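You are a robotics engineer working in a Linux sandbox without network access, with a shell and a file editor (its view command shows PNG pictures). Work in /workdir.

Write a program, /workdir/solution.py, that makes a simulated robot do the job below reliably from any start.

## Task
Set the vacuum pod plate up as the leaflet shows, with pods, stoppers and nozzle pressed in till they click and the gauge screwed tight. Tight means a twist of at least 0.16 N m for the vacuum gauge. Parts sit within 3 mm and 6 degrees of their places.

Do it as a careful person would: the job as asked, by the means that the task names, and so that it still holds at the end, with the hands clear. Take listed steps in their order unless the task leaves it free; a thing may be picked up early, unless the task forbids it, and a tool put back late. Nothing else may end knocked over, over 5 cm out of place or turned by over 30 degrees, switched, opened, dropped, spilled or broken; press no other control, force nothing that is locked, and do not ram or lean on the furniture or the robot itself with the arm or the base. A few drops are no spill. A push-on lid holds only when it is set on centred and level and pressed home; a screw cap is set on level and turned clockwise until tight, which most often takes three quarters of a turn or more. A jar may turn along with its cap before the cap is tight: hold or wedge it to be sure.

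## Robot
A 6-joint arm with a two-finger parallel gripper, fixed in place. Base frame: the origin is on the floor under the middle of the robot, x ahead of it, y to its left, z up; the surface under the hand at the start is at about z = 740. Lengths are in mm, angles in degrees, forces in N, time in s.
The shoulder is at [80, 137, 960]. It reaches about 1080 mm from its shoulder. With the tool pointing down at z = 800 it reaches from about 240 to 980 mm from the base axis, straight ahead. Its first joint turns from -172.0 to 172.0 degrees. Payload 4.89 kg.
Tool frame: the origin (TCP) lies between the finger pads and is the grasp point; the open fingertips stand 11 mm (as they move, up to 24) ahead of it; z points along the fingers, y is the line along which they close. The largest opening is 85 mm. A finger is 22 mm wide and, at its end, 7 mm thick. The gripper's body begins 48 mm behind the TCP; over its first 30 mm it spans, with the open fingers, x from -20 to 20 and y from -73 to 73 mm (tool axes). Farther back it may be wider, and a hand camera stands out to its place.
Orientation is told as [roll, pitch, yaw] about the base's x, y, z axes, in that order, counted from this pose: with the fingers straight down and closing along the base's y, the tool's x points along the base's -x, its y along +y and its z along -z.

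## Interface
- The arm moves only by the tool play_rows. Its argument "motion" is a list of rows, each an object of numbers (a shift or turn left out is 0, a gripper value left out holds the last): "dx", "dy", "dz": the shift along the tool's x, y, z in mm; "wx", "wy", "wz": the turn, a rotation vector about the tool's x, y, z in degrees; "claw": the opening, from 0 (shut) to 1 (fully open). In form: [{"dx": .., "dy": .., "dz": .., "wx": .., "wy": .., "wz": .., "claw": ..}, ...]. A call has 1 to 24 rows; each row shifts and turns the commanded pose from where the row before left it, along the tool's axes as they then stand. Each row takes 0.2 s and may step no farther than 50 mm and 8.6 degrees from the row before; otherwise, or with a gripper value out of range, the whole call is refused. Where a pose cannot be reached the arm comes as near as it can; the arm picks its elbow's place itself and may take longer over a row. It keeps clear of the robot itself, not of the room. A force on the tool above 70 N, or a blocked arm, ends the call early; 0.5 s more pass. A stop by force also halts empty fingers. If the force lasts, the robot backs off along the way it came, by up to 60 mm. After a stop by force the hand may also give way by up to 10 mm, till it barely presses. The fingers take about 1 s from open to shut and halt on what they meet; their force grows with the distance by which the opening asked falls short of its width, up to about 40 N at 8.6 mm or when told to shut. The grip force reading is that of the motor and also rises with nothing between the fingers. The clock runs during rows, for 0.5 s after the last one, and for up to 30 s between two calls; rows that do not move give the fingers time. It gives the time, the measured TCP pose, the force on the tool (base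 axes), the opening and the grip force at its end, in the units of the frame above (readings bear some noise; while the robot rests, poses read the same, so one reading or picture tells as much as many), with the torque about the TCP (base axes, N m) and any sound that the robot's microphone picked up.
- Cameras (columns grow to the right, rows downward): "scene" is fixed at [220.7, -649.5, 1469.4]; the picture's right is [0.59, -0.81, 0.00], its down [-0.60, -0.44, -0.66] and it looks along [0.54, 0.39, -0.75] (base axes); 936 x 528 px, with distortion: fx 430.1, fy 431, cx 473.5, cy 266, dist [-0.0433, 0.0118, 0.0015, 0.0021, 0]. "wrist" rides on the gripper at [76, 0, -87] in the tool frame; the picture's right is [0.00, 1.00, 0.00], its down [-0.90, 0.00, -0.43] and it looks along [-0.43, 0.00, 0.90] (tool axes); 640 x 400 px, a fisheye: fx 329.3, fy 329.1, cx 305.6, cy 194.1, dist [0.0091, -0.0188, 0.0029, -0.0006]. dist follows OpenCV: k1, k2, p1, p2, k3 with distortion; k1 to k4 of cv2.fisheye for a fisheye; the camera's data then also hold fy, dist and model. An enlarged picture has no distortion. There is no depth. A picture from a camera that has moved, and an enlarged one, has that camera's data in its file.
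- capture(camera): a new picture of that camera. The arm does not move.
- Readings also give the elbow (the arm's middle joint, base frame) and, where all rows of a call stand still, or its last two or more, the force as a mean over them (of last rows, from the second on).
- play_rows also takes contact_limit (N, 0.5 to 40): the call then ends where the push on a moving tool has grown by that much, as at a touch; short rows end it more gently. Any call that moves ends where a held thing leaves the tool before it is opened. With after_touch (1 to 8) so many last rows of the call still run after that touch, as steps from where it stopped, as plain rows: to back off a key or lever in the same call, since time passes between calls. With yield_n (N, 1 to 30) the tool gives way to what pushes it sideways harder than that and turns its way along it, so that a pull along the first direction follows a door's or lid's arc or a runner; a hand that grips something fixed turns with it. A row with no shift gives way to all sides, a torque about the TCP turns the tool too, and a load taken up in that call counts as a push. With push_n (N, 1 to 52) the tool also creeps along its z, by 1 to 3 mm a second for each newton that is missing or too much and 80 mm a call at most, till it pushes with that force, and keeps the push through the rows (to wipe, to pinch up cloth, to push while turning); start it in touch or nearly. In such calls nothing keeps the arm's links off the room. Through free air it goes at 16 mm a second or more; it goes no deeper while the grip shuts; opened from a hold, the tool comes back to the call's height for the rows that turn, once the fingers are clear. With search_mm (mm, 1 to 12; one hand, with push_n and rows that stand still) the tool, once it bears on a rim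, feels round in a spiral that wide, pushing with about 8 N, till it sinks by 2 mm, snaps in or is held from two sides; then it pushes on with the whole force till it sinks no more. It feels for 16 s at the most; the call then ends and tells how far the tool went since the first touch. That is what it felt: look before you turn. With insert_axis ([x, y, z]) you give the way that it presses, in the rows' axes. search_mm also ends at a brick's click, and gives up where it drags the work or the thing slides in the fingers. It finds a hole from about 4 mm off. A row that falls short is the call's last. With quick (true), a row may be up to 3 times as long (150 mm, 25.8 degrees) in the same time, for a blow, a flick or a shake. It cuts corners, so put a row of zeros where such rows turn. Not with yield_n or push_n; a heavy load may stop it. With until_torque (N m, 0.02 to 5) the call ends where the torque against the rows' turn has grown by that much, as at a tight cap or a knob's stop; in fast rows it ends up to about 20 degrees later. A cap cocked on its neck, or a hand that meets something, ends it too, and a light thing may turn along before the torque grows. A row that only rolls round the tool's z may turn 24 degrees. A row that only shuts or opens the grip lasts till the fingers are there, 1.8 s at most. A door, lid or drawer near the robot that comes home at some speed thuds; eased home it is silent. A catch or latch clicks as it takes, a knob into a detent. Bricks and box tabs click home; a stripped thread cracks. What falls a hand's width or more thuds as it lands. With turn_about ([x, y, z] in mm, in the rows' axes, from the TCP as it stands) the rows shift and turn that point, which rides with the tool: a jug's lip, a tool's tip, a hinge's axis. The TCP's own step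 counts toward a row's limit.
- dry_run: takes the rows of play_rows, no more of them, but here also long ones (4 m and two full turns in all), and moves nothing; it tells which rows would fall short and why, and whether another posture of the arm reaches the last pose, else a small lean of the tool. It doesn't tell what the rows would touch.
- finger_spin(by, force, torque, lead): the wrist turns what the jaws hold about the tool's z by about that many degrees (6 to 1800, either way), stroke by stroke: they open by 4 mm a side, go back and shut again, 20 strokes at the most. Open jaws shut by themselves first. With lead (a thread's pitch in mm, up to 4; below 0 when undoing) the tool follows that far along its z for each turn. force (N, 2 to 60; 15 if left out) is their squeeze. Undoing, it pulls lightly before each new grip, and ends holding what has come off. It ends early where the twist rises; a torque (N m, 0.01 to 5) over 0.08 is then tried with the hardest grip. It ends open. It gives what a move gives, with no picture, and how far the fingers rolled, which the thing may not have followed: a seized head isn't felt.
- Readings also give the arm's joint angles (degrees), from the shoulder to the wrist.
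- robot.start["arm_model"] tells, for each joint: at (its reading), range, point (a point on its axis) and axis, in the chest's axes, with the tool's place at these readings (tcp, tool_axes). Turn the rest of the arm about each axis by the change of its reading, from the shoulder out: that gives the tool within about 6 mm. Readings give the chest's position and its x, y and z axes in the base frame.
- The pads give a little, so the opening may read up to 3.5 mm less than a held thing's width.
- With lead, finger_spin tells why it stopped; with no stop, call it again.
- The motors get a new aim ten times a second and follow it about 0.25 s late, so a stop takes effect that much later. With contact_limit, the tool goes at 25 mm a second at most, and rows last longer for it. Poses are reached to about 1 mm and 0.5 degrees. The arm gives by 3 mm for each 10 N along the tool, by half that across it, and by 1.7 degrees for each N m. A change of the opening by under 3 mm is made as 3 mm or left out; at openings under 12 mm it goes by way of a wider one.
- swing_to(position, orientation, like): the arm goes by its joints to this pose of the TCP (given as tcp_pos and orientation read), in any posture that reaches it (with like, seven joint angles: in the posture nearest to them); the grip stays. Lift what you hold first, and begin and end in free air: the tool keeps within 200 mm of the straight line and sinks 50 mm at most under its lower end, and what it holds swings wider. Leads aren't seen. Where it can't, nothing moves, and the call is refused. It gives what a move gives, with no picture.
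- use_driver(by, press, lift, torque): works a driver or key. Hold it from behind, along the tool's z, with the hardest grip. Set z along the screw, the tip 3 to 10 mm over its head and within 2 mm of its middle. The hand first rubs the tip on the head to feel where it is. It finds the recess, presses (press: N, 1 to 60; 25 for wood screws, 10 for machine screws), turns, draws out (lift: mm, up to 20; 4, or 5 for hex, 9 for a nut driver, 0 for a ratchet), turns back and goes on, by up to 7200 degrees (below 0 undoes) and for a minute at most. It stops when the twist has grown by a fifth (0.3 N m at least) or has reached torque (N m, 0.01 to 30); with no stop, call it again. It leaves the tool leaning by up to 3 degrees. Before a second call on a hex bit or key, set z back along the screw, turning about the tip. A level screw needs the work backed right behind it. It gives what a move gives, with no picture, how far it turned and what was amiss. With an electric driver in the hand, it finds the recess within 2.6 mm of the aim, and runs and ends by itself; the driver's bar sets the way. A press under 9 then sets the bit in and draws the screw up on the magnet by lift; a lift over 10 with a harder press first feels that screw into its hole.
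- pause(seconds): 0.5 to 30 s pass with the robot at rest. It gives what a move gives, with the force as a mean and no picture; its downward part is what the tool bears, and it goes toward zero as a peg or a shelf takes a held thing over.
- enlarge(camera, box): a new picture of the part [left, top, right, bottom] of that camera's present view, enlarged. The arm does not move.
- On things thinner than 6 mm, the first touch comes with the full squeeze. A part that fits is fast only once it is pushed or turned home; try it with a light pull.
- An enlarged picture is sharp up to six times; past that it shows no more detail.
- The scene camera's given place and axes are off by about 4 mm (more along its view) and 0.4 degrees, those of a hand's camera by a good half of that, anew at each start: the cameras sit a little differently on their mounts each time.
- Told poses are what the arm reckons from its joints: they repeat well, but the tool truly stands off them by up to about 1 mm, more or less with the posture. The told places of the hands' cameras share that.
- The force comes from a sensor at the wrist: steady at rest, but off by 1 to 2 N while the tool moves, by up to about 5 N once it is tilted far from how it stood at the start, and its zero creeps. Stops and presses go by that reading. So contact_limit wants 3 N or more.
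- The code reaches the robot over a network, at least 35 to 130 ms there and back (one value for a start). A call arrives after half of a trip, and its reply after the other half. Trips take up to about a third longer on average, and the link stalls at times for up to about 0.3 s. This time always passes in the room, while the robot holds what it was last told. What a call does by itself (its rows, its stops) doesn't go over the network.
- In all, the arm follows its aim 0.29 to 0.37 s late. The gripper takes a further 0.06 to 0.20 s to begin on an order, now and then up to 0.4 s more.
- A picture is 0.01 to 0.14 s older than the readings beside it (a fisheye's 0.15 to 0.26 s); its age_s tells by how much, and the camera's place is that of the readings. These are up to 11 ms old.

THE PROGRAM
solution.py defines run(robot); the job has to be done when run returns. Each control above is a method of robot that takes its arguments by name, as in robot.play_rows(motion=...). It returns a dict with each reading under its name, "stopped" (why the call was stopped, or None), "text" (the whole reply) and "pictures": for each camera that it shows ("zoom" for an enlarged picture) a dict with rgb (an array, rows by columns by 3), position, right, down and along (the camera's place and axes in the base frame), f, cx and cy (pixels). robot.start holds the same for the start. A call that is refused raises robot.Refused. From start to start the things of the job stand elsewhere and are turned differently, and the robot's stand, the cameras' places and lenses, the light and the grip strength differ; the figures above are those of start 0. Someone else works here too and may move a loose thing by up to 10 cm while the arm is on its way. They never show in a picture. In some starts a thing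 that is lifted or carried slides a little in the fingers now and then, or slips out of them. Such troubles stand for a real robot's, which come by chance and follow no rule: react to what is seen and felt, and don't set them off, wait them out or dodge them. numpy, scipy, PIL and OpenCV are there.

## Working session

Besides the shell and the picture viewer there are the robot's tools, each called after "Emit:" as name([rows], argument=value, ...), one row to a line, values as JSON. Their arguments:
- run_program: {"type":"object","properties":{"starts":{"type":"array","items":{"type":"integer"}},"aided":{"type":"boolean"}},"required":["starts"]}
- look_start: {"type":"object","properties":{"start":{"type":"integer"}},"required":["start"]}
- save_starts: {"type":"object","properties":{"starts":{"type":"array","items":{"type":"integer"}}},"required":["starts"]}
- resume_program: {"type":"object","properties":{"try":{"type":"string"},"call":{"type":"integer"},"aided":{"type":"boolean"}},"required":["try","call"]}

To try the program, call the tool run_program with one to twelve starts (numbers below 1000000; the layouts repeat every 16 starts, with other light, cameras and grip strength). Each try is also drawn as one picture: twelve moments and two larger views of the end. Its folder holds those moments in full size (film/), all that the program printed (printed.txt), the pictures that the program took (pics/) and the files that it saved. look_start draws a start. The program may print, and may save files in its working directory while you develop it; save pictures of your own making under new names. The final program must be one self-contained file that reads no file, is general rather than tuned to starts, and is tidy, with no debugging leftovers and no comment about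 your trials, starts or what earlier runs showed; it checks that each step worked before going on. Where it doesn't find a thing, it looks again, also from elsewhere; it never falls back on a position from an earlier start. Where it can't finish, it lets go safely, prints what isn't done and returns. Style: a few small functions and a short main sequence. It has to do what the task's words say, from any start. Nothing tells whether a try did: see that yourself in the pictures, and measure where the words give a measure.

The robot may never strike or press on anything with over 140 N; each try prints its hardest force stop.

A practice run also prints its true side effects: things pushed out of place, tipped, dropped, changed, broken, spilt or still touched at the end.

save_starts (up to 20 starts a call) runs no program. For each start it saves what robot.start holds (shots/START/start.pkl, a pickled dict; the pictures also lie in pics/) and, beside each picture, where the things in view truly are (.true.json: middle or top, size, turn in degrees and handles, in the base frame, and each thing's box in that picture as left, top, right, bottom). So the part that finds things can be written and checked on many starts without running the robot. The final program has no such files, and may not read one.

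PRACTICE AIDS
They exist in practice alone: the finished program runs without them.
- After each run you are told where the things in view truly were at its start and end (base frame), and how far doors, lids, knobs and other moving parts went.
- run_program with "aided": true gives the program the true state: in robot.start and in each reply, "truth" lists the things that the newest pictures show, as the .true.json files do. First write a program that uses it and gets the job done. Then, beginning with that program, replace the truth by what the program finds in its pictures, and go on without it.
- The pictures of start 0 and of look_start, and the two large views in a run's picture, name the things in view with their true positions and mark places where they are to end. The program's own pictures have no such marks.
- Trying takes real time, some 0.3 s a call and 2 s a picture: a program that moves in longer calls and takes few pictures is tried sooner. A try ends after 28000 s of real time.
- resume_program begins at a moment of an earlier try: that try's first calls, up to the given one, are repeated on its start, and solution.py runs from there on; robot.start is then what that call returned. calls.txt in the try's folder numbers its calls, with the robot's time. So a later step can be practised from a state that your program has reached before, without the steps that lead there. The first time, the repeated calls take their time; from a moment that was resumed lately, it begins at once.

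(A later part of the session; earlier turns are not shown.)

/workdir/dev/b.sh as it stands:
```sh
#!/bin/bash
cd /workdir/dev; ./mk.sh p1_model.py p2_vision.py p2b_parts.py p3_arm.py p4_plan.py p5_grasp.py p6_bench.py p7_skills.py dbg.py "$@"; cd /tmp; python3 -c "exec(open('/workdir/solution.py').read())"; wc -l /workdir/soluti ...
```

```bash
cd /workdir; cat dev/p3_arm.py dev/p4_plan.py dev/p5_grasp.py
```

```text
# ---------------------------------------------------------------- the arm and its camera

class Setback(Exception):
    """A step did not work out."""


def tool_pose(reading):
    turn = Rotation.from_euler("xyz", reading["orientation"], degrees=True).as_rotvec(degrees=True)
    return frame(reading["tcp_pos"], turn) @ DOWN


def as_row(step, **extra):
    return dict(zip(("dx", "dy", "dz", "wx", "wy", "wz"), map(float, (*step[:3, 3], *turn_of(step)))), **extra)


STILL = {"dz": 0.0}
FULL_GAP = 85
STIFFNESS = 2.4     # N for each mm that the tool is held back


class Arm:
    """The robot, with all poses in the plate's frame."""

    def __init__(self, robot):
        self.robot = robot
        self.base = frame((0, 0, TABLE_TOP - ROUGH_TABLE_HEIGHT))
        self.lens = robot.start["pictures"]["wrist"]
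        self.told_mount = inv(tool_pose(robot.start)) @ camera_pose(self.lens)
        self.mount = self.told_mount
        self.shoulder_in_base = np.add(robot.start["chest position"], robot.start["arm_model"]["point"][0])
        self.grey = 128.0       # the plate's colour in the hand camera
        self.grasp = None       # what the fingers hold, and how
        self.heard = ""
        self.note(robot.start)

    def note(self, reading):
        self.reading, self.in_base, self.gap = reading, tool_pose(reading), reading["finger_gap"]
        self.heard += str(reading.get("heard", ""))
        return reading

    @property
    def pose(self):
        return self.base @ self.in_base

    @property
    def shoulder(self):
        return carry(self.base, self.shoulder_in_base)[0]

    def play(self, rows, **options):
        """Plays the rows; tells whether they ran to their end."""
        for first in range(0, len(rows), 24):
            if self.note(self.robot.play_rows(motion=rows[first:first + 24], **options))["stopped"]:
                return False
        return True

    def follow(self, poses, gap=None, rest=0, **options):
        poses = [self.pose, *poses]
        claw = {} if gap is None else {"claw": gap / FULL_GAP}
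        return self.play([as_row(inv(a) @ b, **claw) for a, b in zip(poses, poses[1:])] + [STILL] * rest, **options)

    def slide(self, goal, step=20.0, **options):
        """Moves straight to a near pose."""
        way = inv(self.pose) @ goal
        count = int(max(norm(way[:3, 3]) / step, norm(turn_of(way)) / 6)) + 1
        shares = np.arange(1, count + 1)[:, None] / count
        return self.follow(self.pose @ frame(shares * way[:3, 3], shares * turn_of(way)), **options)

    def set_gap(self, gap):
        self.play([{"claw": gap / FULL_GAP}])

    def photograph(self, point=None, radius=None, box=None):
        """An enlarged picture from the hand camera, of a box or of what lies round a point."""
        lens = self.lens
        height, width = lens["rgb"].shape[:2]
        if box is None:
            local = carry(inv(self.pose @ self.mount), point)[0]
            pixel = (lens["cx"], lens["cy"]) + unit(local[:2]) * lens["f"] * np.radians(angle(local, Z))
            half = np.clip(lens["f"] * np.arctan(radius / norm(local)), 54, height / 2)
            pixel = np.clip(pixel, half, (width - half, height - half))
            box = (*(pixel - half), *(pixel + half))
        picture = self.robot.enlarge(camera="wrist", box=[int(round(v)) for v in box])["pictures"]["zoom"]
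        self.in_base = camera_pose(picture) @ inv(self.told_mount)
        hand = [np.c_[carry(self.pose, piece[:, :3]), piece[:, 3]] for piece in hand_pieces(self.gap)]
        return View(picture, self.pose @ self.mount, self.grey, hand)


# ---------------------------------------------------------------- planning

def freedom(arm, tools, spheres, parts):
    """The clearance of hand and arm at each tool pose; negative where it is out of reach."""
    easy, _, links, radii = posture(arm.shoulder, tools)
    gaps = np.full(len(tools), -99.0)
    if easy.any():
        gaps[easy] = np.minimum(clearance(links[easy], radii, parts),
                                clearance(carry(tools[easy], spheres[:, :3]), spheres[:, 3], parts))
    return gaps


def sweep(arm, a, b):
    """Poses from a to b, a row apart, that keep the last joint inside its range."""
    rolls = posture(arm.shoulder, np.array([a, b]))[1]
    for count in itertools.count(1 + int(norm(b[:3, 3] - a[:3, 3]) / 45)):
        axes = unit(np.linspace(a[:3, 2], b[:3, 2], count + 1))
        poses = rolled(arm.shoulder, np.linspace(a[:3, 3], b[:3, 3], count + 1), axes, np.linspace(*rolls, count + 1))
        if Rotation.from_matrix((inv(poses[:-1]) @ poses[1:])[:, :3, :3]).magnitude().max() < np.radians(8.3):
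            return poses[1:]


def detours(arm, start, goal):
    """Lists of poses to pass on the way from start to goal, the shortest first."""
    def lifted(pose, height):
        return frame(max(height - pose[2, 3], 0) * Z) @ pose

    def drawn_in(pose, height):
        return frame(70 * unit((arm.shoulder - pose[:3, 3]) * (1, 1, 0))) @ lifted(pose, height)

    rolls = posture(arm.shoulder, np.array([start, goal]))[1]
    yield []
    for height, rise in itertools.product((70, 120, 180), (lifted, drawn_in)):
        yield [rise(start, height), rise(goal, height)]
    for height, rise in itertools.product((120, 180), (lifted, drawn_in)):
        hubs = [(np.clip(pose[0, 3], -330, 330), -130, height) for pose in (start, goal)]
        yield [rise(start, height), *rolled(arm.shoulder, np.array(hubs), np.array([-Z, -Z]), rolls), rise(goal, height)]


def route(arm, start, goal, spheres, parts):
    """Poses along a clear way from start to goal, or None."""
    ends = freedom(arm, np.array([start, goal]), spheres, parts)
    for stops in detours(arm, start, goal):
        stops = [start, *stops, goal]
        poses = np.concatenate([sweep(arm, a, b) for a, b in zip(stops, stops[1:]) if b is goal or abs(a - b).max() > 1e-3])
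        before = np.concatenate([[start], poses[:-1]])
        checks = np.concatenate([poses, (before + poses) / 2])
        away = [norm(checks[:, :3, 3] - end[:3, 3], axis=1) for end in (start, goal)]
        needed = np.minimum(15, np.minimum(ends[0] - 2 + 0.1 * away[0], ends[1] - 2 + 0.1 * away[1]))
        if np.all(freedom(arm, checks, spheres, parts) >= needed):
            return poses
    return None


def sight_poses(point, distance, slants):
    """Tool poses that show the point ahead of the fingers, slanted so far from straight above."""
    yaws, slants = grid(np.arange(0, 360, 15), slants).T
    camera = frame(point) @ turned(Z, yaws) @ turned(Y, -slants) @ DOWN @ frame(-distance * Z) @ turned(Y, 15)
    return camera @ frame((-76, 0, 87)), abs(slants)


def effort(arm, tools):
    """Roughly the number of rows that it takes to get to each pose."""
    rolls = posture(arm.shoulder, np.concatenate([[arm.pose], tools]))[1]
    return (norm(tools[:, :3, 3] - arm.pose[:3, 3], axis=1) / 45
            + (abs(rolls[1:] - rolls[0]) + angle(tools[:, :3, 2], arm.pose[:3, 2])) / 8)


def with_load(gap, grasp):
    """The hand and the part in it as spheres in the tool's frame."""
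    load = grasp.held.skin if grasp else np.zeros((0, 3))
    return np.vstack([hand_spheres(round(gap)), np.c_[load, np.zeros(len(load))]])


def travel(arm, goals, costs, parts, gap=None):
    """Goes to the cheapest goal that has a clear way, and returns its index."""
    spheres = with_load(max(arm.gap, gap or 0), arm.grasp)
    for index in np.argsort(costs)[:12]:
        poses = route(arm, arm.pose, goals[index], spheres, parts) if np.isfinite(costs[index]) else None
        if poses is not None:
            if not arm.follow(poses, gap, rest=2):
                raise Setback(f"the arm stopped on its way ({arm.reading['stopped']})")
            return index
    raise Setback("there is no clear way")


def move_to_see(arm, point, distance, slants, parts, shun=None):
    """Takes the camera to where it sees the point; `shun` is a direction not to look from."""
    tools, slant = sight_poses(point, distance, slants)
    eyes = carry(tools, arm.mount[:3, 3])[:, 0]
    sight = np.linspace(eyes, point + 60 * unit(eyes - point), 12).swapaxes(0, 1)
    others = [part for part in parts if norm(part.middle - point) > 25]
    costs = effort(arm, tools) + 0.5 * abs(slant - abs(slants[0])) + 30 - clearance(sight, np.zeros(12), others)
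    if shun is not None:
        costs += 3 * np.maximum(40 - angle(eyes - point, shun), 0)
    costs[freedom(arm, tools, hand_spheres(FULL_GAP), parts) < 25] = np.inf
    travel(arm, tools, costs, parts, FULL_GAP)


# ---------------------------------------------------------------- the plate's frame

def search_views(arm):
    """Pictures that may show the plate: from the room's camera, then all round the hand."""
    height, width = arm.robot.start["pictures"]["scene"]["rgb"].shape[:2]
    for left in (width // 4, 0, width // 2):
        picture = arm.robot.enlarge(camera="scene", box=[left, 0, left + width // 2, height])["pictures"]["zoom"]
        yield View(picture, arm.base @ camera_pose(picture))
    height, width = arm.lens["rgb"].shape[:2]
    for roll in (None, -60, -120, 0, 60, 120, 165):
        if roll is not None:
            goal = rolled(arm.shoulder, arm.pose[:3, 3], arm.pose[:3, 2], roll)
            arm.follow(sweep(arm, arm.pose, goal), rest=2)
        for left in ((width - height) // 2, 0, width - height):
            yield arm.photograph(box=(left, 0, left + height, height))


def find_plate(arm):
    for view in search_views(arm):
        plate = spot_plate(view)
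        if plate is not None:
            arm.base = inv(plate) @ arm.base
            return
    raise Setback("the plate is not to be seen")


def calibrate(arm):
    """Views the holes from several sides to fix the plate's frame and how the camera really sits."""
    sights, mounts, greys = [], [], []
    for x, roll, slant, distance in ((0, -120, -22, 340), (-90, -50, 30, 300), (90, 0, 10, 280), (-70, 50, -22, 300),
                                     (80, 120, 25, 320), (0, 0, -10, 350), (50, 80, 10, 350), (-50, -80, 10, 350)):
        tools, _ = sight_poses(np.array([x, 10, 0]), distance, [slant])
        costs = abs(posture(arm.shoulder, tools)[1] - roll)
        costs[freedom(arm, tools, hand_spheres(FULL_GAP), []) < 25] = np.inf
        travel(arm, tools, costs, [], FULL_GAP)
        told = arm.in_base
        view = arm.photograph(np.array([x, 10, 0]), 200)
        mounts.append(inv(told) @ arm.in_base @ arm.told_mount)
        holes, pixels = hole_pixels(view, 24)
        if len(holes) >= 5:
            sights.append((view, view.pose, holes, pixels))
            greys.append(np.median(sample(view.rgb, view.pixels(holes[None] - 18 * Y))[0], 0) * arm.grey)
        if len(sights) == 5:
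            break
    if len(sights) < 3:
        raise Setback("the plate's holes cannot be measured")

    def misses(v):
        for view, pose, _, _ in sights:
            view.pose = inv(frame(v[6:9], v[9] * Z)) @ pose @ frame(v[:3], v[3:6])
        return np.concatenate([(view.pixels(holes) - pixels).ravel() for view, _, holes, pixels in sights] + [v[:6] / 5])

    best = least_squares(misses, np.zeros(10), loss="soft_l1", f_scale=0.5)
    if np.median(abs(best.fun)) > 1:
        raise Setback("the views of the plate do not agree")
    arm.told_mount = frame(np.mean(mounts, 0)[:3, 3], turn_of(np.mean(mounts, 0)))
    arm.mount = arm.told_mount @ frame(best.x[:3], best.x[3:6])
    arm.base = inv(frame(best.x[6:9], best.x[9] * Z)) @ arm.base
    arm.grey = np.median(greys, 0)
    debug("calibrated", best.x.round(2), len(sights), [len(s[2]) for s in sights], np.median(abs(best.fun)).round(2), arm.grey)


# ---------------------------------------------------------------- choosing grasps

BACK_OFF = 55           # where a straight approach begins
UPRIGHT = 25            # tilts under this need no regrasp
CLEAR = 1.0             # the least room that the fingers need


@dataclass(frozen=True, eq=False)
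class Grasp:
    """How a part sits in the hand: `held` is posed in the tool's frame."""
    held: Part
    width: float
    cost: float

    @property
    def slant(self):
        """The angle between the hand and the part's top."""
        return angle(self.held.axis, -Z)


def opening_for(part, width):
    return (2 * part.kind.radius if part.kind is RING else width) + 13


@lru_cache(None)
def grasps(kind):
    """Grasps across the part in which the pads meet only the place to be gripped, and grasps end to end."""
    found = []
    for index, (z, width) in enumerate(kind.grips):
        for slant, depth, aside in grid(np.arange(-170, 181, 10), (3.5, 5.5, 8), (-3, 0, 3)):
            held = Part(kind, frame((aside, 0, fingertip(width) - depth)) @ turned(Y, 180 + slant) @ frame(-z * Z))
            spheres = hand_spheres(width + 2)
            if kind is RING:
                fits = slant == aside == 0 and depth < 5
            else:
                fits = np.all(held.distance(spheres[:, :3]) - spheres[:, 3] > 0.7) and (slant % 180 or not aside)
            if fits:
                found.append(Grasp(held, width, 2 * index + (8 - depth) * 0.8 + abs(aside) * 0.4))
    if kind not in (RING, PIN):
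        for side, depth in grid((-90, 90), (5.5, 8)):
            pose = frame((fingertip(kind.length) - depth) * Z) @ turned(X, side) @ turned(Z, 90) @ frame(-kind.length / 2 * Z)
            found.append(Grasp(Part(kind, pose), kind.length, 12 - depth))
    return found


def poses_at_rest(kind, spots, tilt, headings):
    """The part's poses when it rests on the table at these spots, with either side of it up."""
    height = -carry(turned(Y, tilt), skin(kind) - kind.length / 2 * Z)[:, 2].min()
    x, y, heading, side = np.array([(*spot, h, s) for spot in spots for h in headings for s in (0, 180)], float).T
    return (frame(np.c_[x, y, np.full(len(x), TABLE_TOP + height)]) @ turned(Z, heading) @ turned(Y, tilt)
            @ turned(Z, side) @ frame(-kind.length / 2 * Z))


@lru_cache(None)
def flattest_rest(grasp):
    """The smallest tilt at which the part can be set on the table in this grasp, and the room that the hand has."""
    kind, spheres = grasp.held.kind, hand_spheres(opening_for(grasp.held, grasp.width))
    spheres = np.vstack([spheres, pad_spheres(grasp.width)])
    for tilt in kind.tilts:
        tools = poses_at_rest(kind, [(0, 0)], tilt, [0]) @ inv(grasp.held.pose)
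        room = (carry(tools, spheres[:, :3])[..., 2] - spheres[:, 3]).min(1) - TABLE_TOP
        room = room[tools[:, 2, 2] < -0.5].max(initial=0)
        if room > CLEAR:
            return tilt, room
    return np.inf, 0


def approach_room(arm, tools, gap, width, others, target=None):
    """The room that the hand has at each tool pose, open and shut, and on the straight way there."""
    open_hand = hand_spheres(round(gap))
    room = freedom(arm, tools, np.vstack([open_hand, pad_spheres(width)]), others)
    for back in (0, 12, 28, BACK_OFF):
        fine = room > 0
        if fine.any():
            poses = tools[fine] @ frame(-back * Z)
            room[fine] = np.minimum(room[fine], freedom(arm, poses, open_hand, others + [target] * bool(target)) + 2 * (not back))
    return room


def grasp_options(arm, part, others, wanted):
    """(cost, tool pose, grasp) for each clear way to take the part in one of the wanted grasps."""
    options, spins = [], posed(part.middle, part.axis, part.kind) @ turned(Z, np.arange(0, 360, 10))
    for grasp in wanted:
        tools = spins @ inv(grasp.held.pose)
        tools = tools[(tools[:, 2, 2] < -0.5) & (abs(tools[:, 2, 1]) < 0.45)]
        if len(tools):
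            room = approach_room(arm, tools, opening_for(part, grasp.width), grasp.width, others, part)
            costs = (grasp.cost + 0.15 * effort(arm, tools) + 12 / np.maximum(room, 0.1) + 12 * abs(tools[:, 2, 1])
                     + 0.04 * angle(tools[:, :3, 2], -Z))
            options += [(cost, tool, grasp) for cost, tool in zip(costs[room > CLEAR], tools[room > CLEAR])]
    return options


def is_upright(part):
    return part.tilt < UPRIGHT or part.kind is RING


def seating_options(arm, part, others):
    """Ways to take the part from its top, as it has to be held to be fitted."""
    return grasp_options(arm, part, others, [grasp for grasp in grasps(part.kind) if grasp.slant < 1])


def righting_options(arm, part, others):
    """Ways to take the part so that it can be set down as near to upright as may be."""
    by_tilt = {}
    for grasp in grasps(part.kind):
        if abs(grasp.slant - part.tilt) < 62:
            by_tilt.setdefault(flattest_rest(grasp)[0], []).append(grasp)
    for tilt in sorted(by_tilt.keys() - {np.inf}):
        options = grasp_options(arm, part, others, by_tilt[tilt])
        if options:
            return [(cost + 12 / flattest_rest(grasp)[1] + 0.04 * abs(grasp.slant - tilt), tool, grasp) for cost, tool, grasp in options]
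    return []


def resting_options(arm, grasp, others):
    """Part poses on the free table for the held part, and what each costs."""
    kind, (tilt, _) = grasp.held.kind, flattest_rest(grasp)
    spots = grid(np.arange(-440, 441, 40), (-230, -265, -300), (TABLE_TOP,))
    crowding = np.min([part.distance(spots) for part in others] + [np.full(len(spots), 110)], 0)
    best = np.argsort(norm(spots - arm.pose[:3, 3], axis=1) - 8 * crowding + abs(spots[:, 0]))[:14]
    places = poses_at_rest(kind, spots[best, :2], tilt, np.arange(0, 360, 20))
    tools = places @ inv(grasp.held.pose)
    room = approach_room(arm, tools, opening_for(grasp.held, grasp.width), grasp.width, others)
    costs = 0.2 * effort(arm, tools) + 12 / np.maximum(room, 0.1) + 300 / np.repeat(crowding[best] + 1, 36)
    next_grasp = turned(Y, -tilt / 2) @ frame(kind.length / 2 * Z) @ DOWN
    next_room = np.max([freedom(arm, places @ turned(Z, side) @ next_grasp @ turned(Z, roll) @ frame(-50 * Z), BODY, others)
                        for side in (0, 180) for roll in (0, 180)], 0)
    return places, np.where(room > CLEAR, costs + 30 - next_room, np.inf)
```

```bash
cd /workdir; cat dev/p6_bench.py dev/p7_skills.py
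```

```text
# ---------------------------------------------------------------- keeping track of the parts

SURVEY_SPOTS = grid((-440, -220, 0, 220, 440), (-210, 0, 200), (-25,))


class Bench:
    """Where the loose parts lie, and which places on the plate are done."""

    def __init__(self):
        self.loose = []
        self.fitted = {}

    @property
    def parts(self):
        return self.loose + list(self.fitted.values())

    def besides(self, part):
        return [other for other in self.parts if other is not part]

    def nearest(self, kind, point, within=np.inf):
        near = [part for part in self.loose if part.kind is kind and norm(part.middle - point) < within]
        return min(near, key=lambda part: norm(part.middle - point), default=None)

    def troubles(self, part):
        return 0

    def missing(self, kind):
        return kind.count - sum(part.kind is kind for part in self.parts)

    def observe(self, view):
        """Brings the list of loose parts up to date with a picture."""
        for part in self.loose:
            if view.shows(part) > 0.95 and not any(view.covers(other, part.middle) for other in self.besides(part)):
                part.match *= 0.7
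        for seen in detect(view):
            if any(part.kind.colour == seen.kind.colour and view.covers(part, seen.middle) for part in self.fitted.values()):
                continue
            known = self.nearest(seen.kind, seen.middle, 20)
            if known:
                self.loose.remove(known)
                other_view = max(known.views, key=lambda old: parallax(old, view, seen.middle) * old.scale(seen.middle), default=view)
                both = max((fit(start, [other_view, view]) for start in (known, seen)), key=lambda part: part.match)
                seen = both if both.match > max(FAIR_MATCH, 0.8 * seen.match) else seen
            self.loose.append(seen)
        for part in sorted(self.loose, key=lambda part: part.match):
            if part.match < 0.25 or self.missing(part.kind) < 0:
                self.loose.remove(part)
        debug("observed", [(p.kind.name, p.middle.round().tolist(), round(p.tilt), round(p.match, 2), len(p.views)) for p in self.loose if view in p.views])


def parallax(a, b, point):
    return angle(a.eye - point, b.eye - point)


def survey(arm, bench, kinds, first=None):
    """Looks over the bench, beginning near `first`, till all parts of these kinds are known."""
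    for slants in ([0, 15, -15, 30], [-28, 28, -15, 15, 40]):
        spots = [] if first is None else [np.r_[first[:2], -25]]
        spots += [spot for spot in SURVEY_SPOTS if abs(spot[0]) > 100 or spot[1] < 100]
        here = arm.pose[:3, 3] if first is None else first
        while spots and any(bench.missing(kind) for kind in kinds):
            here = spots.pop(np.argmin([norm(spot - here) for spot in spots]))
            try:
                move_to_see(arm, here, 370, slants, bench.parts)
            except Setback:
                continue
            bench.observe(arm.photograph(here, 280))


def look_at(arm, bench, point, last=None):
    """A close picture of what lies round the point, from another side than the last one."""
    move_to_see(arm, point, 250, [22, -22, 10, -10, 35], bench.parts, last and last.eye - point)
    return arm.photograph(point, 125)


def measure(arm, bench, part):
    """The part's pose from two close pictures that agree."""
    kind, point, views = part.kind, part.middle, []
    for _ in range(5):
        views.append(look_at(arm, bench, point, views[-1] if views else None))
        bench.observe(views[-1])
        part = bench.nearest(kind, point, 130)
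        if part is None:
            break
        point = part.middle
        if len(part.views) == 2 and set(part.views) <= set(views) and parallax(*part.views, point) > 20:
            return part
    if part:
        bench.loose.remove(part)
    raise Setback(f"the {kind.name} is not where it was")


# ---------------------------------------------------------------- taking and setting down

def shifted(pose, shift):
    return frame(shift) @ pose


def pick(arm, bench, part, options):
    """Takes the part in the cheapest of the options and lifts it clear."""
    costs, tools, wanted = zip(*options)
    tools = np.array(tools)
    openings = [opening_for(part, grasp.width) for grasp in wanted]
    index = travel(arm, tools @ frame(-BACK_OFF * Z), np.array(costs), bench.parts, max(openings))
    grasp = wanted[index]
    debug("pick", part.kind.name, part.middle, round(part.tilt), "slant", round(grasp.slant), grasp.width, "cost", round(costs[index], 1), "tool", tools[index][:3, 2])
    arm.set_gap(openings[index])
    view = arm.photograph(part.middle, 55)
    now = fit(part, [view], (3, 2, 1), (2, 3))
    debug("  check", round(now.match, 2), now.middle - part.middle, round(angle(now.axis, part.axis), 1), round(view.shows(part), 2))
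    if now.match < 0.5 or norm(now.middle - part.middle) > 4:
        raise Setback(f"the {part.kind.name} has moved")
    tool = shifted(tools[index], fit(part, [*part.views, view], (2, 1)).middle - part.middle)
    arm.slide(tool, contact_limit=7)
    short = (inv(arm.pose) @ tool)[2, 3]
    if short < 2.5:
        arm.set_gap(grasp.width if part.kind is RING else 0)
        arm.play([STILL])
    debug("  grip", round(short, 1), arm.gap, arm.reading["grip_force"], arm.reading["contact_force"])
    if short >= 2.5 or not -4 < arm.gap - grasp.width < 3:
        let_go(arm, openings[index])
        raise Setback(f"the fingers did not get hold of the {part.kind.name}")
    bench.loose.remove(part)
    arm.grasp = grasp
    if not arm.slide(shifted(arm.pose, 45 * Z), step=12):
        raise Setback(f"the {part.kind.name} could not be lifted")


def let_go(arm, gap):
    arm.grasp = None
    arm.set_gap(gap)
    arm.slide(arm.pose @ frame(-BACK_OFF * Z), step=14)


def sight_held(arm):
    """Finds how the part sits in the fingers by now."""
    grasp, kind = arm.grasp, arm.grasp.held.kind
    held = grasp.held.pose
    if kind is RING:
        held = held @ np.diag([1, arm.gap / (2 * kind.radius) / norm(held[:3, 1]), 1, 1])
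    view = arm.photograph(carry(arm.pose, grasp.held.middle)[0], 22 + kind.length / 2 + kind.radius / 2)
    fits = []
    for turn, shift in ((0, 0), (0, 7), (-15, 0), (15, 0), (-15, 7), (15, 7), (-35, 3), (35, 3), (-60, 3), (60, 3)):
        pivot = frame((fingertip(arm.gap) - 6) * Z)
        guess = Part(kind, arm.pose @ frame(shift * Z) @ pivot @ turned(Y, turn) @ inv(pivot) @ held)
        fits.append(fit(guess, [view], spread=(3, 6)))
        if fits[-1].match > 0.72 and len(fits) == 1:
            break
    best = max(fits, key=lambda part: part.match)
    now = Part(kind, inv(arm.pose) @ best.pose)
    debug("  in hand", round(best.match, 2), len(fits), now.middle - grasp.held.middle, turn_of(frame(turn=np.degrees(np.cross(grasp.held.axis, now.axis)))), "gap", arm.gap)
    keep("held", view, best)
    if best.match < 0.45:
        raise Setback(f"the {kind.name} is not to be seen in the fingers")
    arm.grasp = Grasp(Part(kind, from_axes(*unit(now.pose[:3, :3].T), now.pose[:3, 3])), grasp.width, grasp.cost)


def set_down(arm, bench):
    """Sets the held part on the free table, as near to upright as its grasp allows."""
    sight_held(arm)
    places, costs = resting_options(arm, arm.grasp, bench.parts)
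    place = places[travel(arm, shifted(places @ inv(arm.grasp.held.pose), 30 * Z), costs, bench.parts)]
    sight_held(arm)
    grasp = arm.grasp
    tool = place @ inv(grasp.held.pose)
    arm.slide(shifted(tool, 6 * Z))
    arm.slide(shifted(tool, -3 * Z), step=1.5, contact_limit=3.5)
    part = Part(grasp.held.kind, arm.pose @ grasp.held.pose)
    debug("  set down", part.middle, round(part.tilt), "dz", (arm.pose - tool)[2, 3].round(1), arm.reading["stopped"], arm.reading["contact_force"])
    let_go(arm, opening_for(part, grasp.width))
    bench.loose.append(part)
    return part


def make_room(arm, bench, part):
    """Moves a neighbour away that keeps the fingers from the part."""
    for other in sorted(bench.loose, key=lambda other: other.distance(part.middle)):
        if other is not part and other.distance(part.middle) < 90 and righting_options(arm, other, bench.besides(other)):
            other = measure(arm, bench, other)
            options = righting_options(arm, other, bench.besides(other))
            if options:
                pick(arm, bench, other, options)
                set_down(arm, bench)
                return
    raise Setback(f"the fingers cannot get at the {part.kind.name}")


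def fetch(arm, bench, kind, place):
    """Gets a part of that kind into the hand by its top; one that lies is first stood up."""
    if not bench.nearest(kind, place):
        survey(arm, bench, [kind])
    choice = [part for part in bench.loose if part.kind is kind]
    if not choice:
        raise Setback(f"no {kind.name} is to be found")
    part = min(choice, key=lambda part: norm(part.middle - place) + 3 * part.tilt + 300 * bench.troubles(part))
    for _ in range(6):
        part = measure(arm, bench, part)
        others = bench.besides(part)
        options = seating_options(arm, part, others) if is_upright(part) else []
        if options:
            return pick(arm, bench, part, options)
        options = righting_options(arm, part, others)
        if options:
            pick(arm, bench, part, options)
            part = set_down(arm, bench)
        else:
            make_room(arm, bench, part)
    raise Setback(f"the {kind.name} will not stand up")


# ---------------------------------------------------------------- fitting

@dataclass(frozen=True)
class Step:
    kind: Kind
    xy: tuple
    foot: float     # the height of the part's lower end when it is home
    entry: float    # and where it first meets the work

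    @property
    def home(self):
        return Part(self.kind, frame((*self.xy, self.foot)))


STEPS = ([Step(GAUGE, STUD, 5, 15)]
         + [Step(STOPPER, xy, -STEM, 0) for xy in STOPPER_PORTS]
         + [Step(POD, xy, -STEM, 0) for xy in POD_PORTS]
         + [Step(RING, xy, 36, 43) for xy in POD_PORTS]
         + [Step(PIN, xy, -STEM, 0) for xy in PIN_HOLES]
         + [Step(NOZZLE, NOZZLE_PORT, -STEM, 0)])
HOVER = 65


def foot_height(arm):
    return (arm.pose @ arm.grasp.held.pose)[2, 3]


def line_up(arm, bench, step):
    """Brings the held part over its place, upright; returns the tool's pose for it when it is home."""
    grasp, others = arm.grasp, bench.parts
    around = [part for part in others if norm(part.middle[:2] - step.xy) > 10]
    homes = step.home.pose @ turned(Z, np.arange(0, 360, 10))
    tools = homes @ inv(grasp.held.pose)
    room = approach_room(arm, tools, opening_for(grasp.held, grasp.width), grasp.width, around)
    lift = (step.entry - step.foot + HOVER) * Z
    costs = np.where(room > 0, 0.15 * effort(arm, tools) + 30 / np.maximum(room, 0.1), np.inf)
    home = homes[travel(arm, shifted(tools, lift), costs, others)]
    holes, pixels = hole_pixels(view := arm.photograph(np.array([*step.xy, 0]), 120), 8)
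    offset = np.median(view.onto(pixels, frame()) - holes, 0) if len(holes) else np.zeros(3)
    debug("  holes", len(holes), offset, (view.onto(pixels, frame()) - holes)[:, :2].round(1).tolist())
    sight_held(arm)
    if arm.grasp.slant > UPRIGHT:
        raise Setback(f"the {step.kind.name} has turned in the fingers")
    return shifted(home, offset) @ inv(arm.grasp.held.pose)


def lower(arm, step, tool):
    """Lowers the part into its place till it meets resistance."""
    if not arm.slide(shifted(tool, (step.entry - step.foot + 5) * Z), step=15, rest=1):
        raise Setback(f"the {step.kind.name} did not get to its place")
    arm.slide(shifted(tool, (step.entry - step.foot + 4) * Z), rest=1)
    arm.slide(shifted(tool, -1.5 * Z), step=2.5, contact_limit=7)
    debug("  lowered", foot_height(arm).round(1), (arm.pose - tool)[:3, 3], arm.reading["contact_force"], arm.reading["stopped"])


def feel_in(arm, force):
    down = arm.pose[:3, :3].T @ -Z
    arm.play([STILL] * 3, push_n=force, search_mm=4, insert_axis=down.tolist())
    debug("  felt", foot_height(arm).round(1), arm.reading["stopped"], arm.heard)


def push_home(arm):
    """Pushes down, harder each time, till there is a click; tells whether there was."""
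    down, start = arm.pose[:3, :3].T @ -Z, arm.pose[2, 3]
    for depth in (10, 3, 3, 3):
        if "snap" in arm.heard or start - arm.pose[2, 3] > 5.5:
            break
        arm.play([as_row(frame(down * depth / 4))] * 4 + [STILL] * 2)
        debug("  push", (start - arm.pose[2, 3]).round(1), arm.reading["contact_force"], arm.heard)
    arm.play([as_row(frame(-down * max(arm.reading["contact_force"][2], 0) / STIFFNESS / 2))] * 2)
    debug("  eased", (start - arm.pose[2, 3]).round(1), arm.reading["contact_force"])
    return "snap" in arm.heard


def press_on_top(arm, step):
    """Presses a part that stands in its port with the shut fingertips."""
    top = step.foot + step.kind.length
    tool = from_axes(*arm.pose[:3, :3].T, (*step.xy, top + fingertip(0)))
    arm.slide(shifted(tool, 25 * Z), gap=0, rest=5)
    arm.slide(shifted(tool, -2 * Z), step=3, contact_limit=5)
    clicked = push_home(arm)
    arm.slide(shifted(tool, BACK_OFF * Z))
    return clicked


def screw_on(arm):
    for _ in range(4):
        arm.note(arm.robot.finger_spin(by=720, force=30, torque=0.25, lead=1.5))
        debug("  spun", arm.reading["text"][-420:].replace("\n", " | "), arm.pose[:3, 3])
        if "torque asked" in arm.reading["text"]:
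            return True
    return False


def install(arm, bench, step):
    """Fits the held part in its place and lets go of it."""
    kind = step.kind
    for attempt in range(3):
        tool = line_up(arm, bench, step)
        arm.heard = ""
        if kind is RING:
            arm.slide(shifted(tool, (step.entry - step.foot + 5) * Z), step=15, rest=1)
            arm.slide(shifted(tool, (step.entry - step.foot - 0.5) * Z), step=3, contact_limit=4)
            break
        lower(arm, step, tool)
        reached = step.entry - (3 if kind is GAUGE else 10)
        if foot_height(arm) > reached:
            feel_in(arm, 12)
        if foot_height(arm) <= reached:
            break
        arm.slide(shifted(arm.pose, 40 * Z))
    else:
        raise Setback(f"the {kind.name} does not go into its place")
    fast = screw_on(arm) if kind is GAUGE else kind in (RING, PIN) or push_home(arm)
    let_go(arm, opening_for(arm.grasp.held, arm.grasp.width))
    bench.fitted[step] = step.home
    if not fast and not (kind is not GAUGE and press_on_top(arm, step)):
        raise Setback(f"the {kind.name} is not fast")


def check(arm, bench, step):
    """Measures the part in its place; one that is not home counts as loose again."""
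    views = [look_at(arm, bench, step.home.middle)]
    views.append(look_at(arm, bench, step.home.middle, views[0]))
    part = fit(step.home, views)
    debug("  checked", step.kind.name, round(part.match, 2), part.middle - step.home.middle, round(part.tilt, 1))
    keep("check", views[0], part); keep("check", views[1], part)
    if part.match > 0.5 and norm(part.middle - step.home.middle) < 2.2 and part.tilt < 4.5:
        return
    del bench.fitted[step]
    for view in views:
        bench.observe(view)
    raise Setback(f"the {step.kind.name} does not sit right")


def recover(arm, bench):
    """Gets back to an empty hand with free space round it."""
    if arm.grasp:
        kind, below = arm.grasp.held.kind, arm.pose[:3, 3]
        try:
            set_down(arm, bench)
        except Setback:
            arm.grasp = None
            arm.set_gap(FULL_GAP)
            survey(arm, bench, [kind], below)


def run(robot):
    arm, bench = Arm(robot), Bench()
    find_plate(arm)
    calibrate(arm)
    survey(arm, bench, KINDS)
    debug("missing", [(k.name, bench.missing(k)) for k in KINDS if bench.missing(k)])
    for step in STEPS:
        for _ in range(5):
            try:
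                debug("STEP", step.kind.name, step.xy)
                fetch(arm, bench, step.kind, step.home.middle)
                install(arm, bench, step)
                check(arm, bench, step)
                break
            except Setback as setback:
                debug("SETBACK", setback)
                recover(arm, bench)
        else:
            print("not done:", step.kind.name, step.xy)
            return
```

```bash
cd /workdir/dev; ./b.sh; ls ../runs | tail -5
```

```text
1441 /workdir/solution.py
007_start1
008_start0
008_start5
008_start8
008_start9
```

Emit:
run_program(starts=[1])

```text
start 1: the program ran to its end; ended at 546 s after 266 calls; force stops 0; side effects: none; picture: runs/009_start1/film.png
truly, at the start (base frame, mm): seal ring middle [494.0, -286.0, 754.0], turned -141.0 degrees; seal ring middle [505.0, -385.0, 754.0], turned -90.0 degrees; seal ring middle [590.0, -300.0, 754.0], turned -90.0 degrees; seal ring middle [658.0, -455.0, 754.0], turned -33.0 degrees; stop pin middle [565.0, 300.0, 788.0], turned -90.0 degrees; stop pin middle [565.0, 240.0, 788.0], turned -90.0 degrees; stop pin middle [565.0, 180.0, 788.0], turned -90.0 degrees; vacuum pod middle [508.0, 170.0, 777.0], turned -159.0 degrees; vacuum pod middle [725.0, 290.0, 781.0], turned -90.0 degrees; vacuum pod middle [493.0, 271.0, 777.0], turned -157.0 degrees; vacuum pod middle [725.0, 200.0, 781.0], turned -90.0 degrees; port stopper middle [564.0, -423.0, 764.0], turned 111.0 degrees; port stopper middle [649.0, -285.0, 764.0], turned -85.0 degrees; hose nozzle middle [766.0, -564.0, 752.0], turned -80.0 degrees; vacuum gauge middle [469.0, -453.0, 765.0], turned 7.0 degrees; pod plate middle [620.0, -60.0, 770.0], turned -90.0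 degrees
truly, at the end (base frame, mm): seal ring middle [494.0, -286.0, 754.0], turned -141.0 degrees; seal ring middle [505.0, -385.0, 754.0], turned -90.0 degrees; seal ring middle [590.0, -300.0, 754.0], turned -90.0 degrees; seal ring middle [658.0, -455.0, 754.0], turned -33.0 degrees; stop pin middle [565.0, 300.0, 788.0], turned -90.0 degrees; stop pin middle [565.0, 240.0, 788.0], turned -90.0 degrees; stop pin middle [565.0, 180.0, 788.0], turned -90.0 degrees; vacuum pod middle [645.0, -45.0, 793.0], turned 174.0 degrees; vacuum pod middle [725.0, 290.0, 781.0], turned -90.0 degrees; vacuum pod middle [560.0, 35.0, 793.0], turned -173.0 degrees; vacuum pod middle [645.0, 35.0, 793.0], turned -110.0 degrees; port stopper middle [560.0, -125.0, 779.0], turned 139.0 degrees; port stopper middle [645.0, -125.0, 779.0], turned -75.0 degrees; hose nozzle middle [766.0, -564.0, 752.0], turned -80.0 degrees; vacuum gauge middle [558.0, -188.0, 798.0], turned 54.0 degrees; pod parts board middle [615.0, -60.0, 753.0], turned -90.0 degrees
not done: pod (-15, -60)
```

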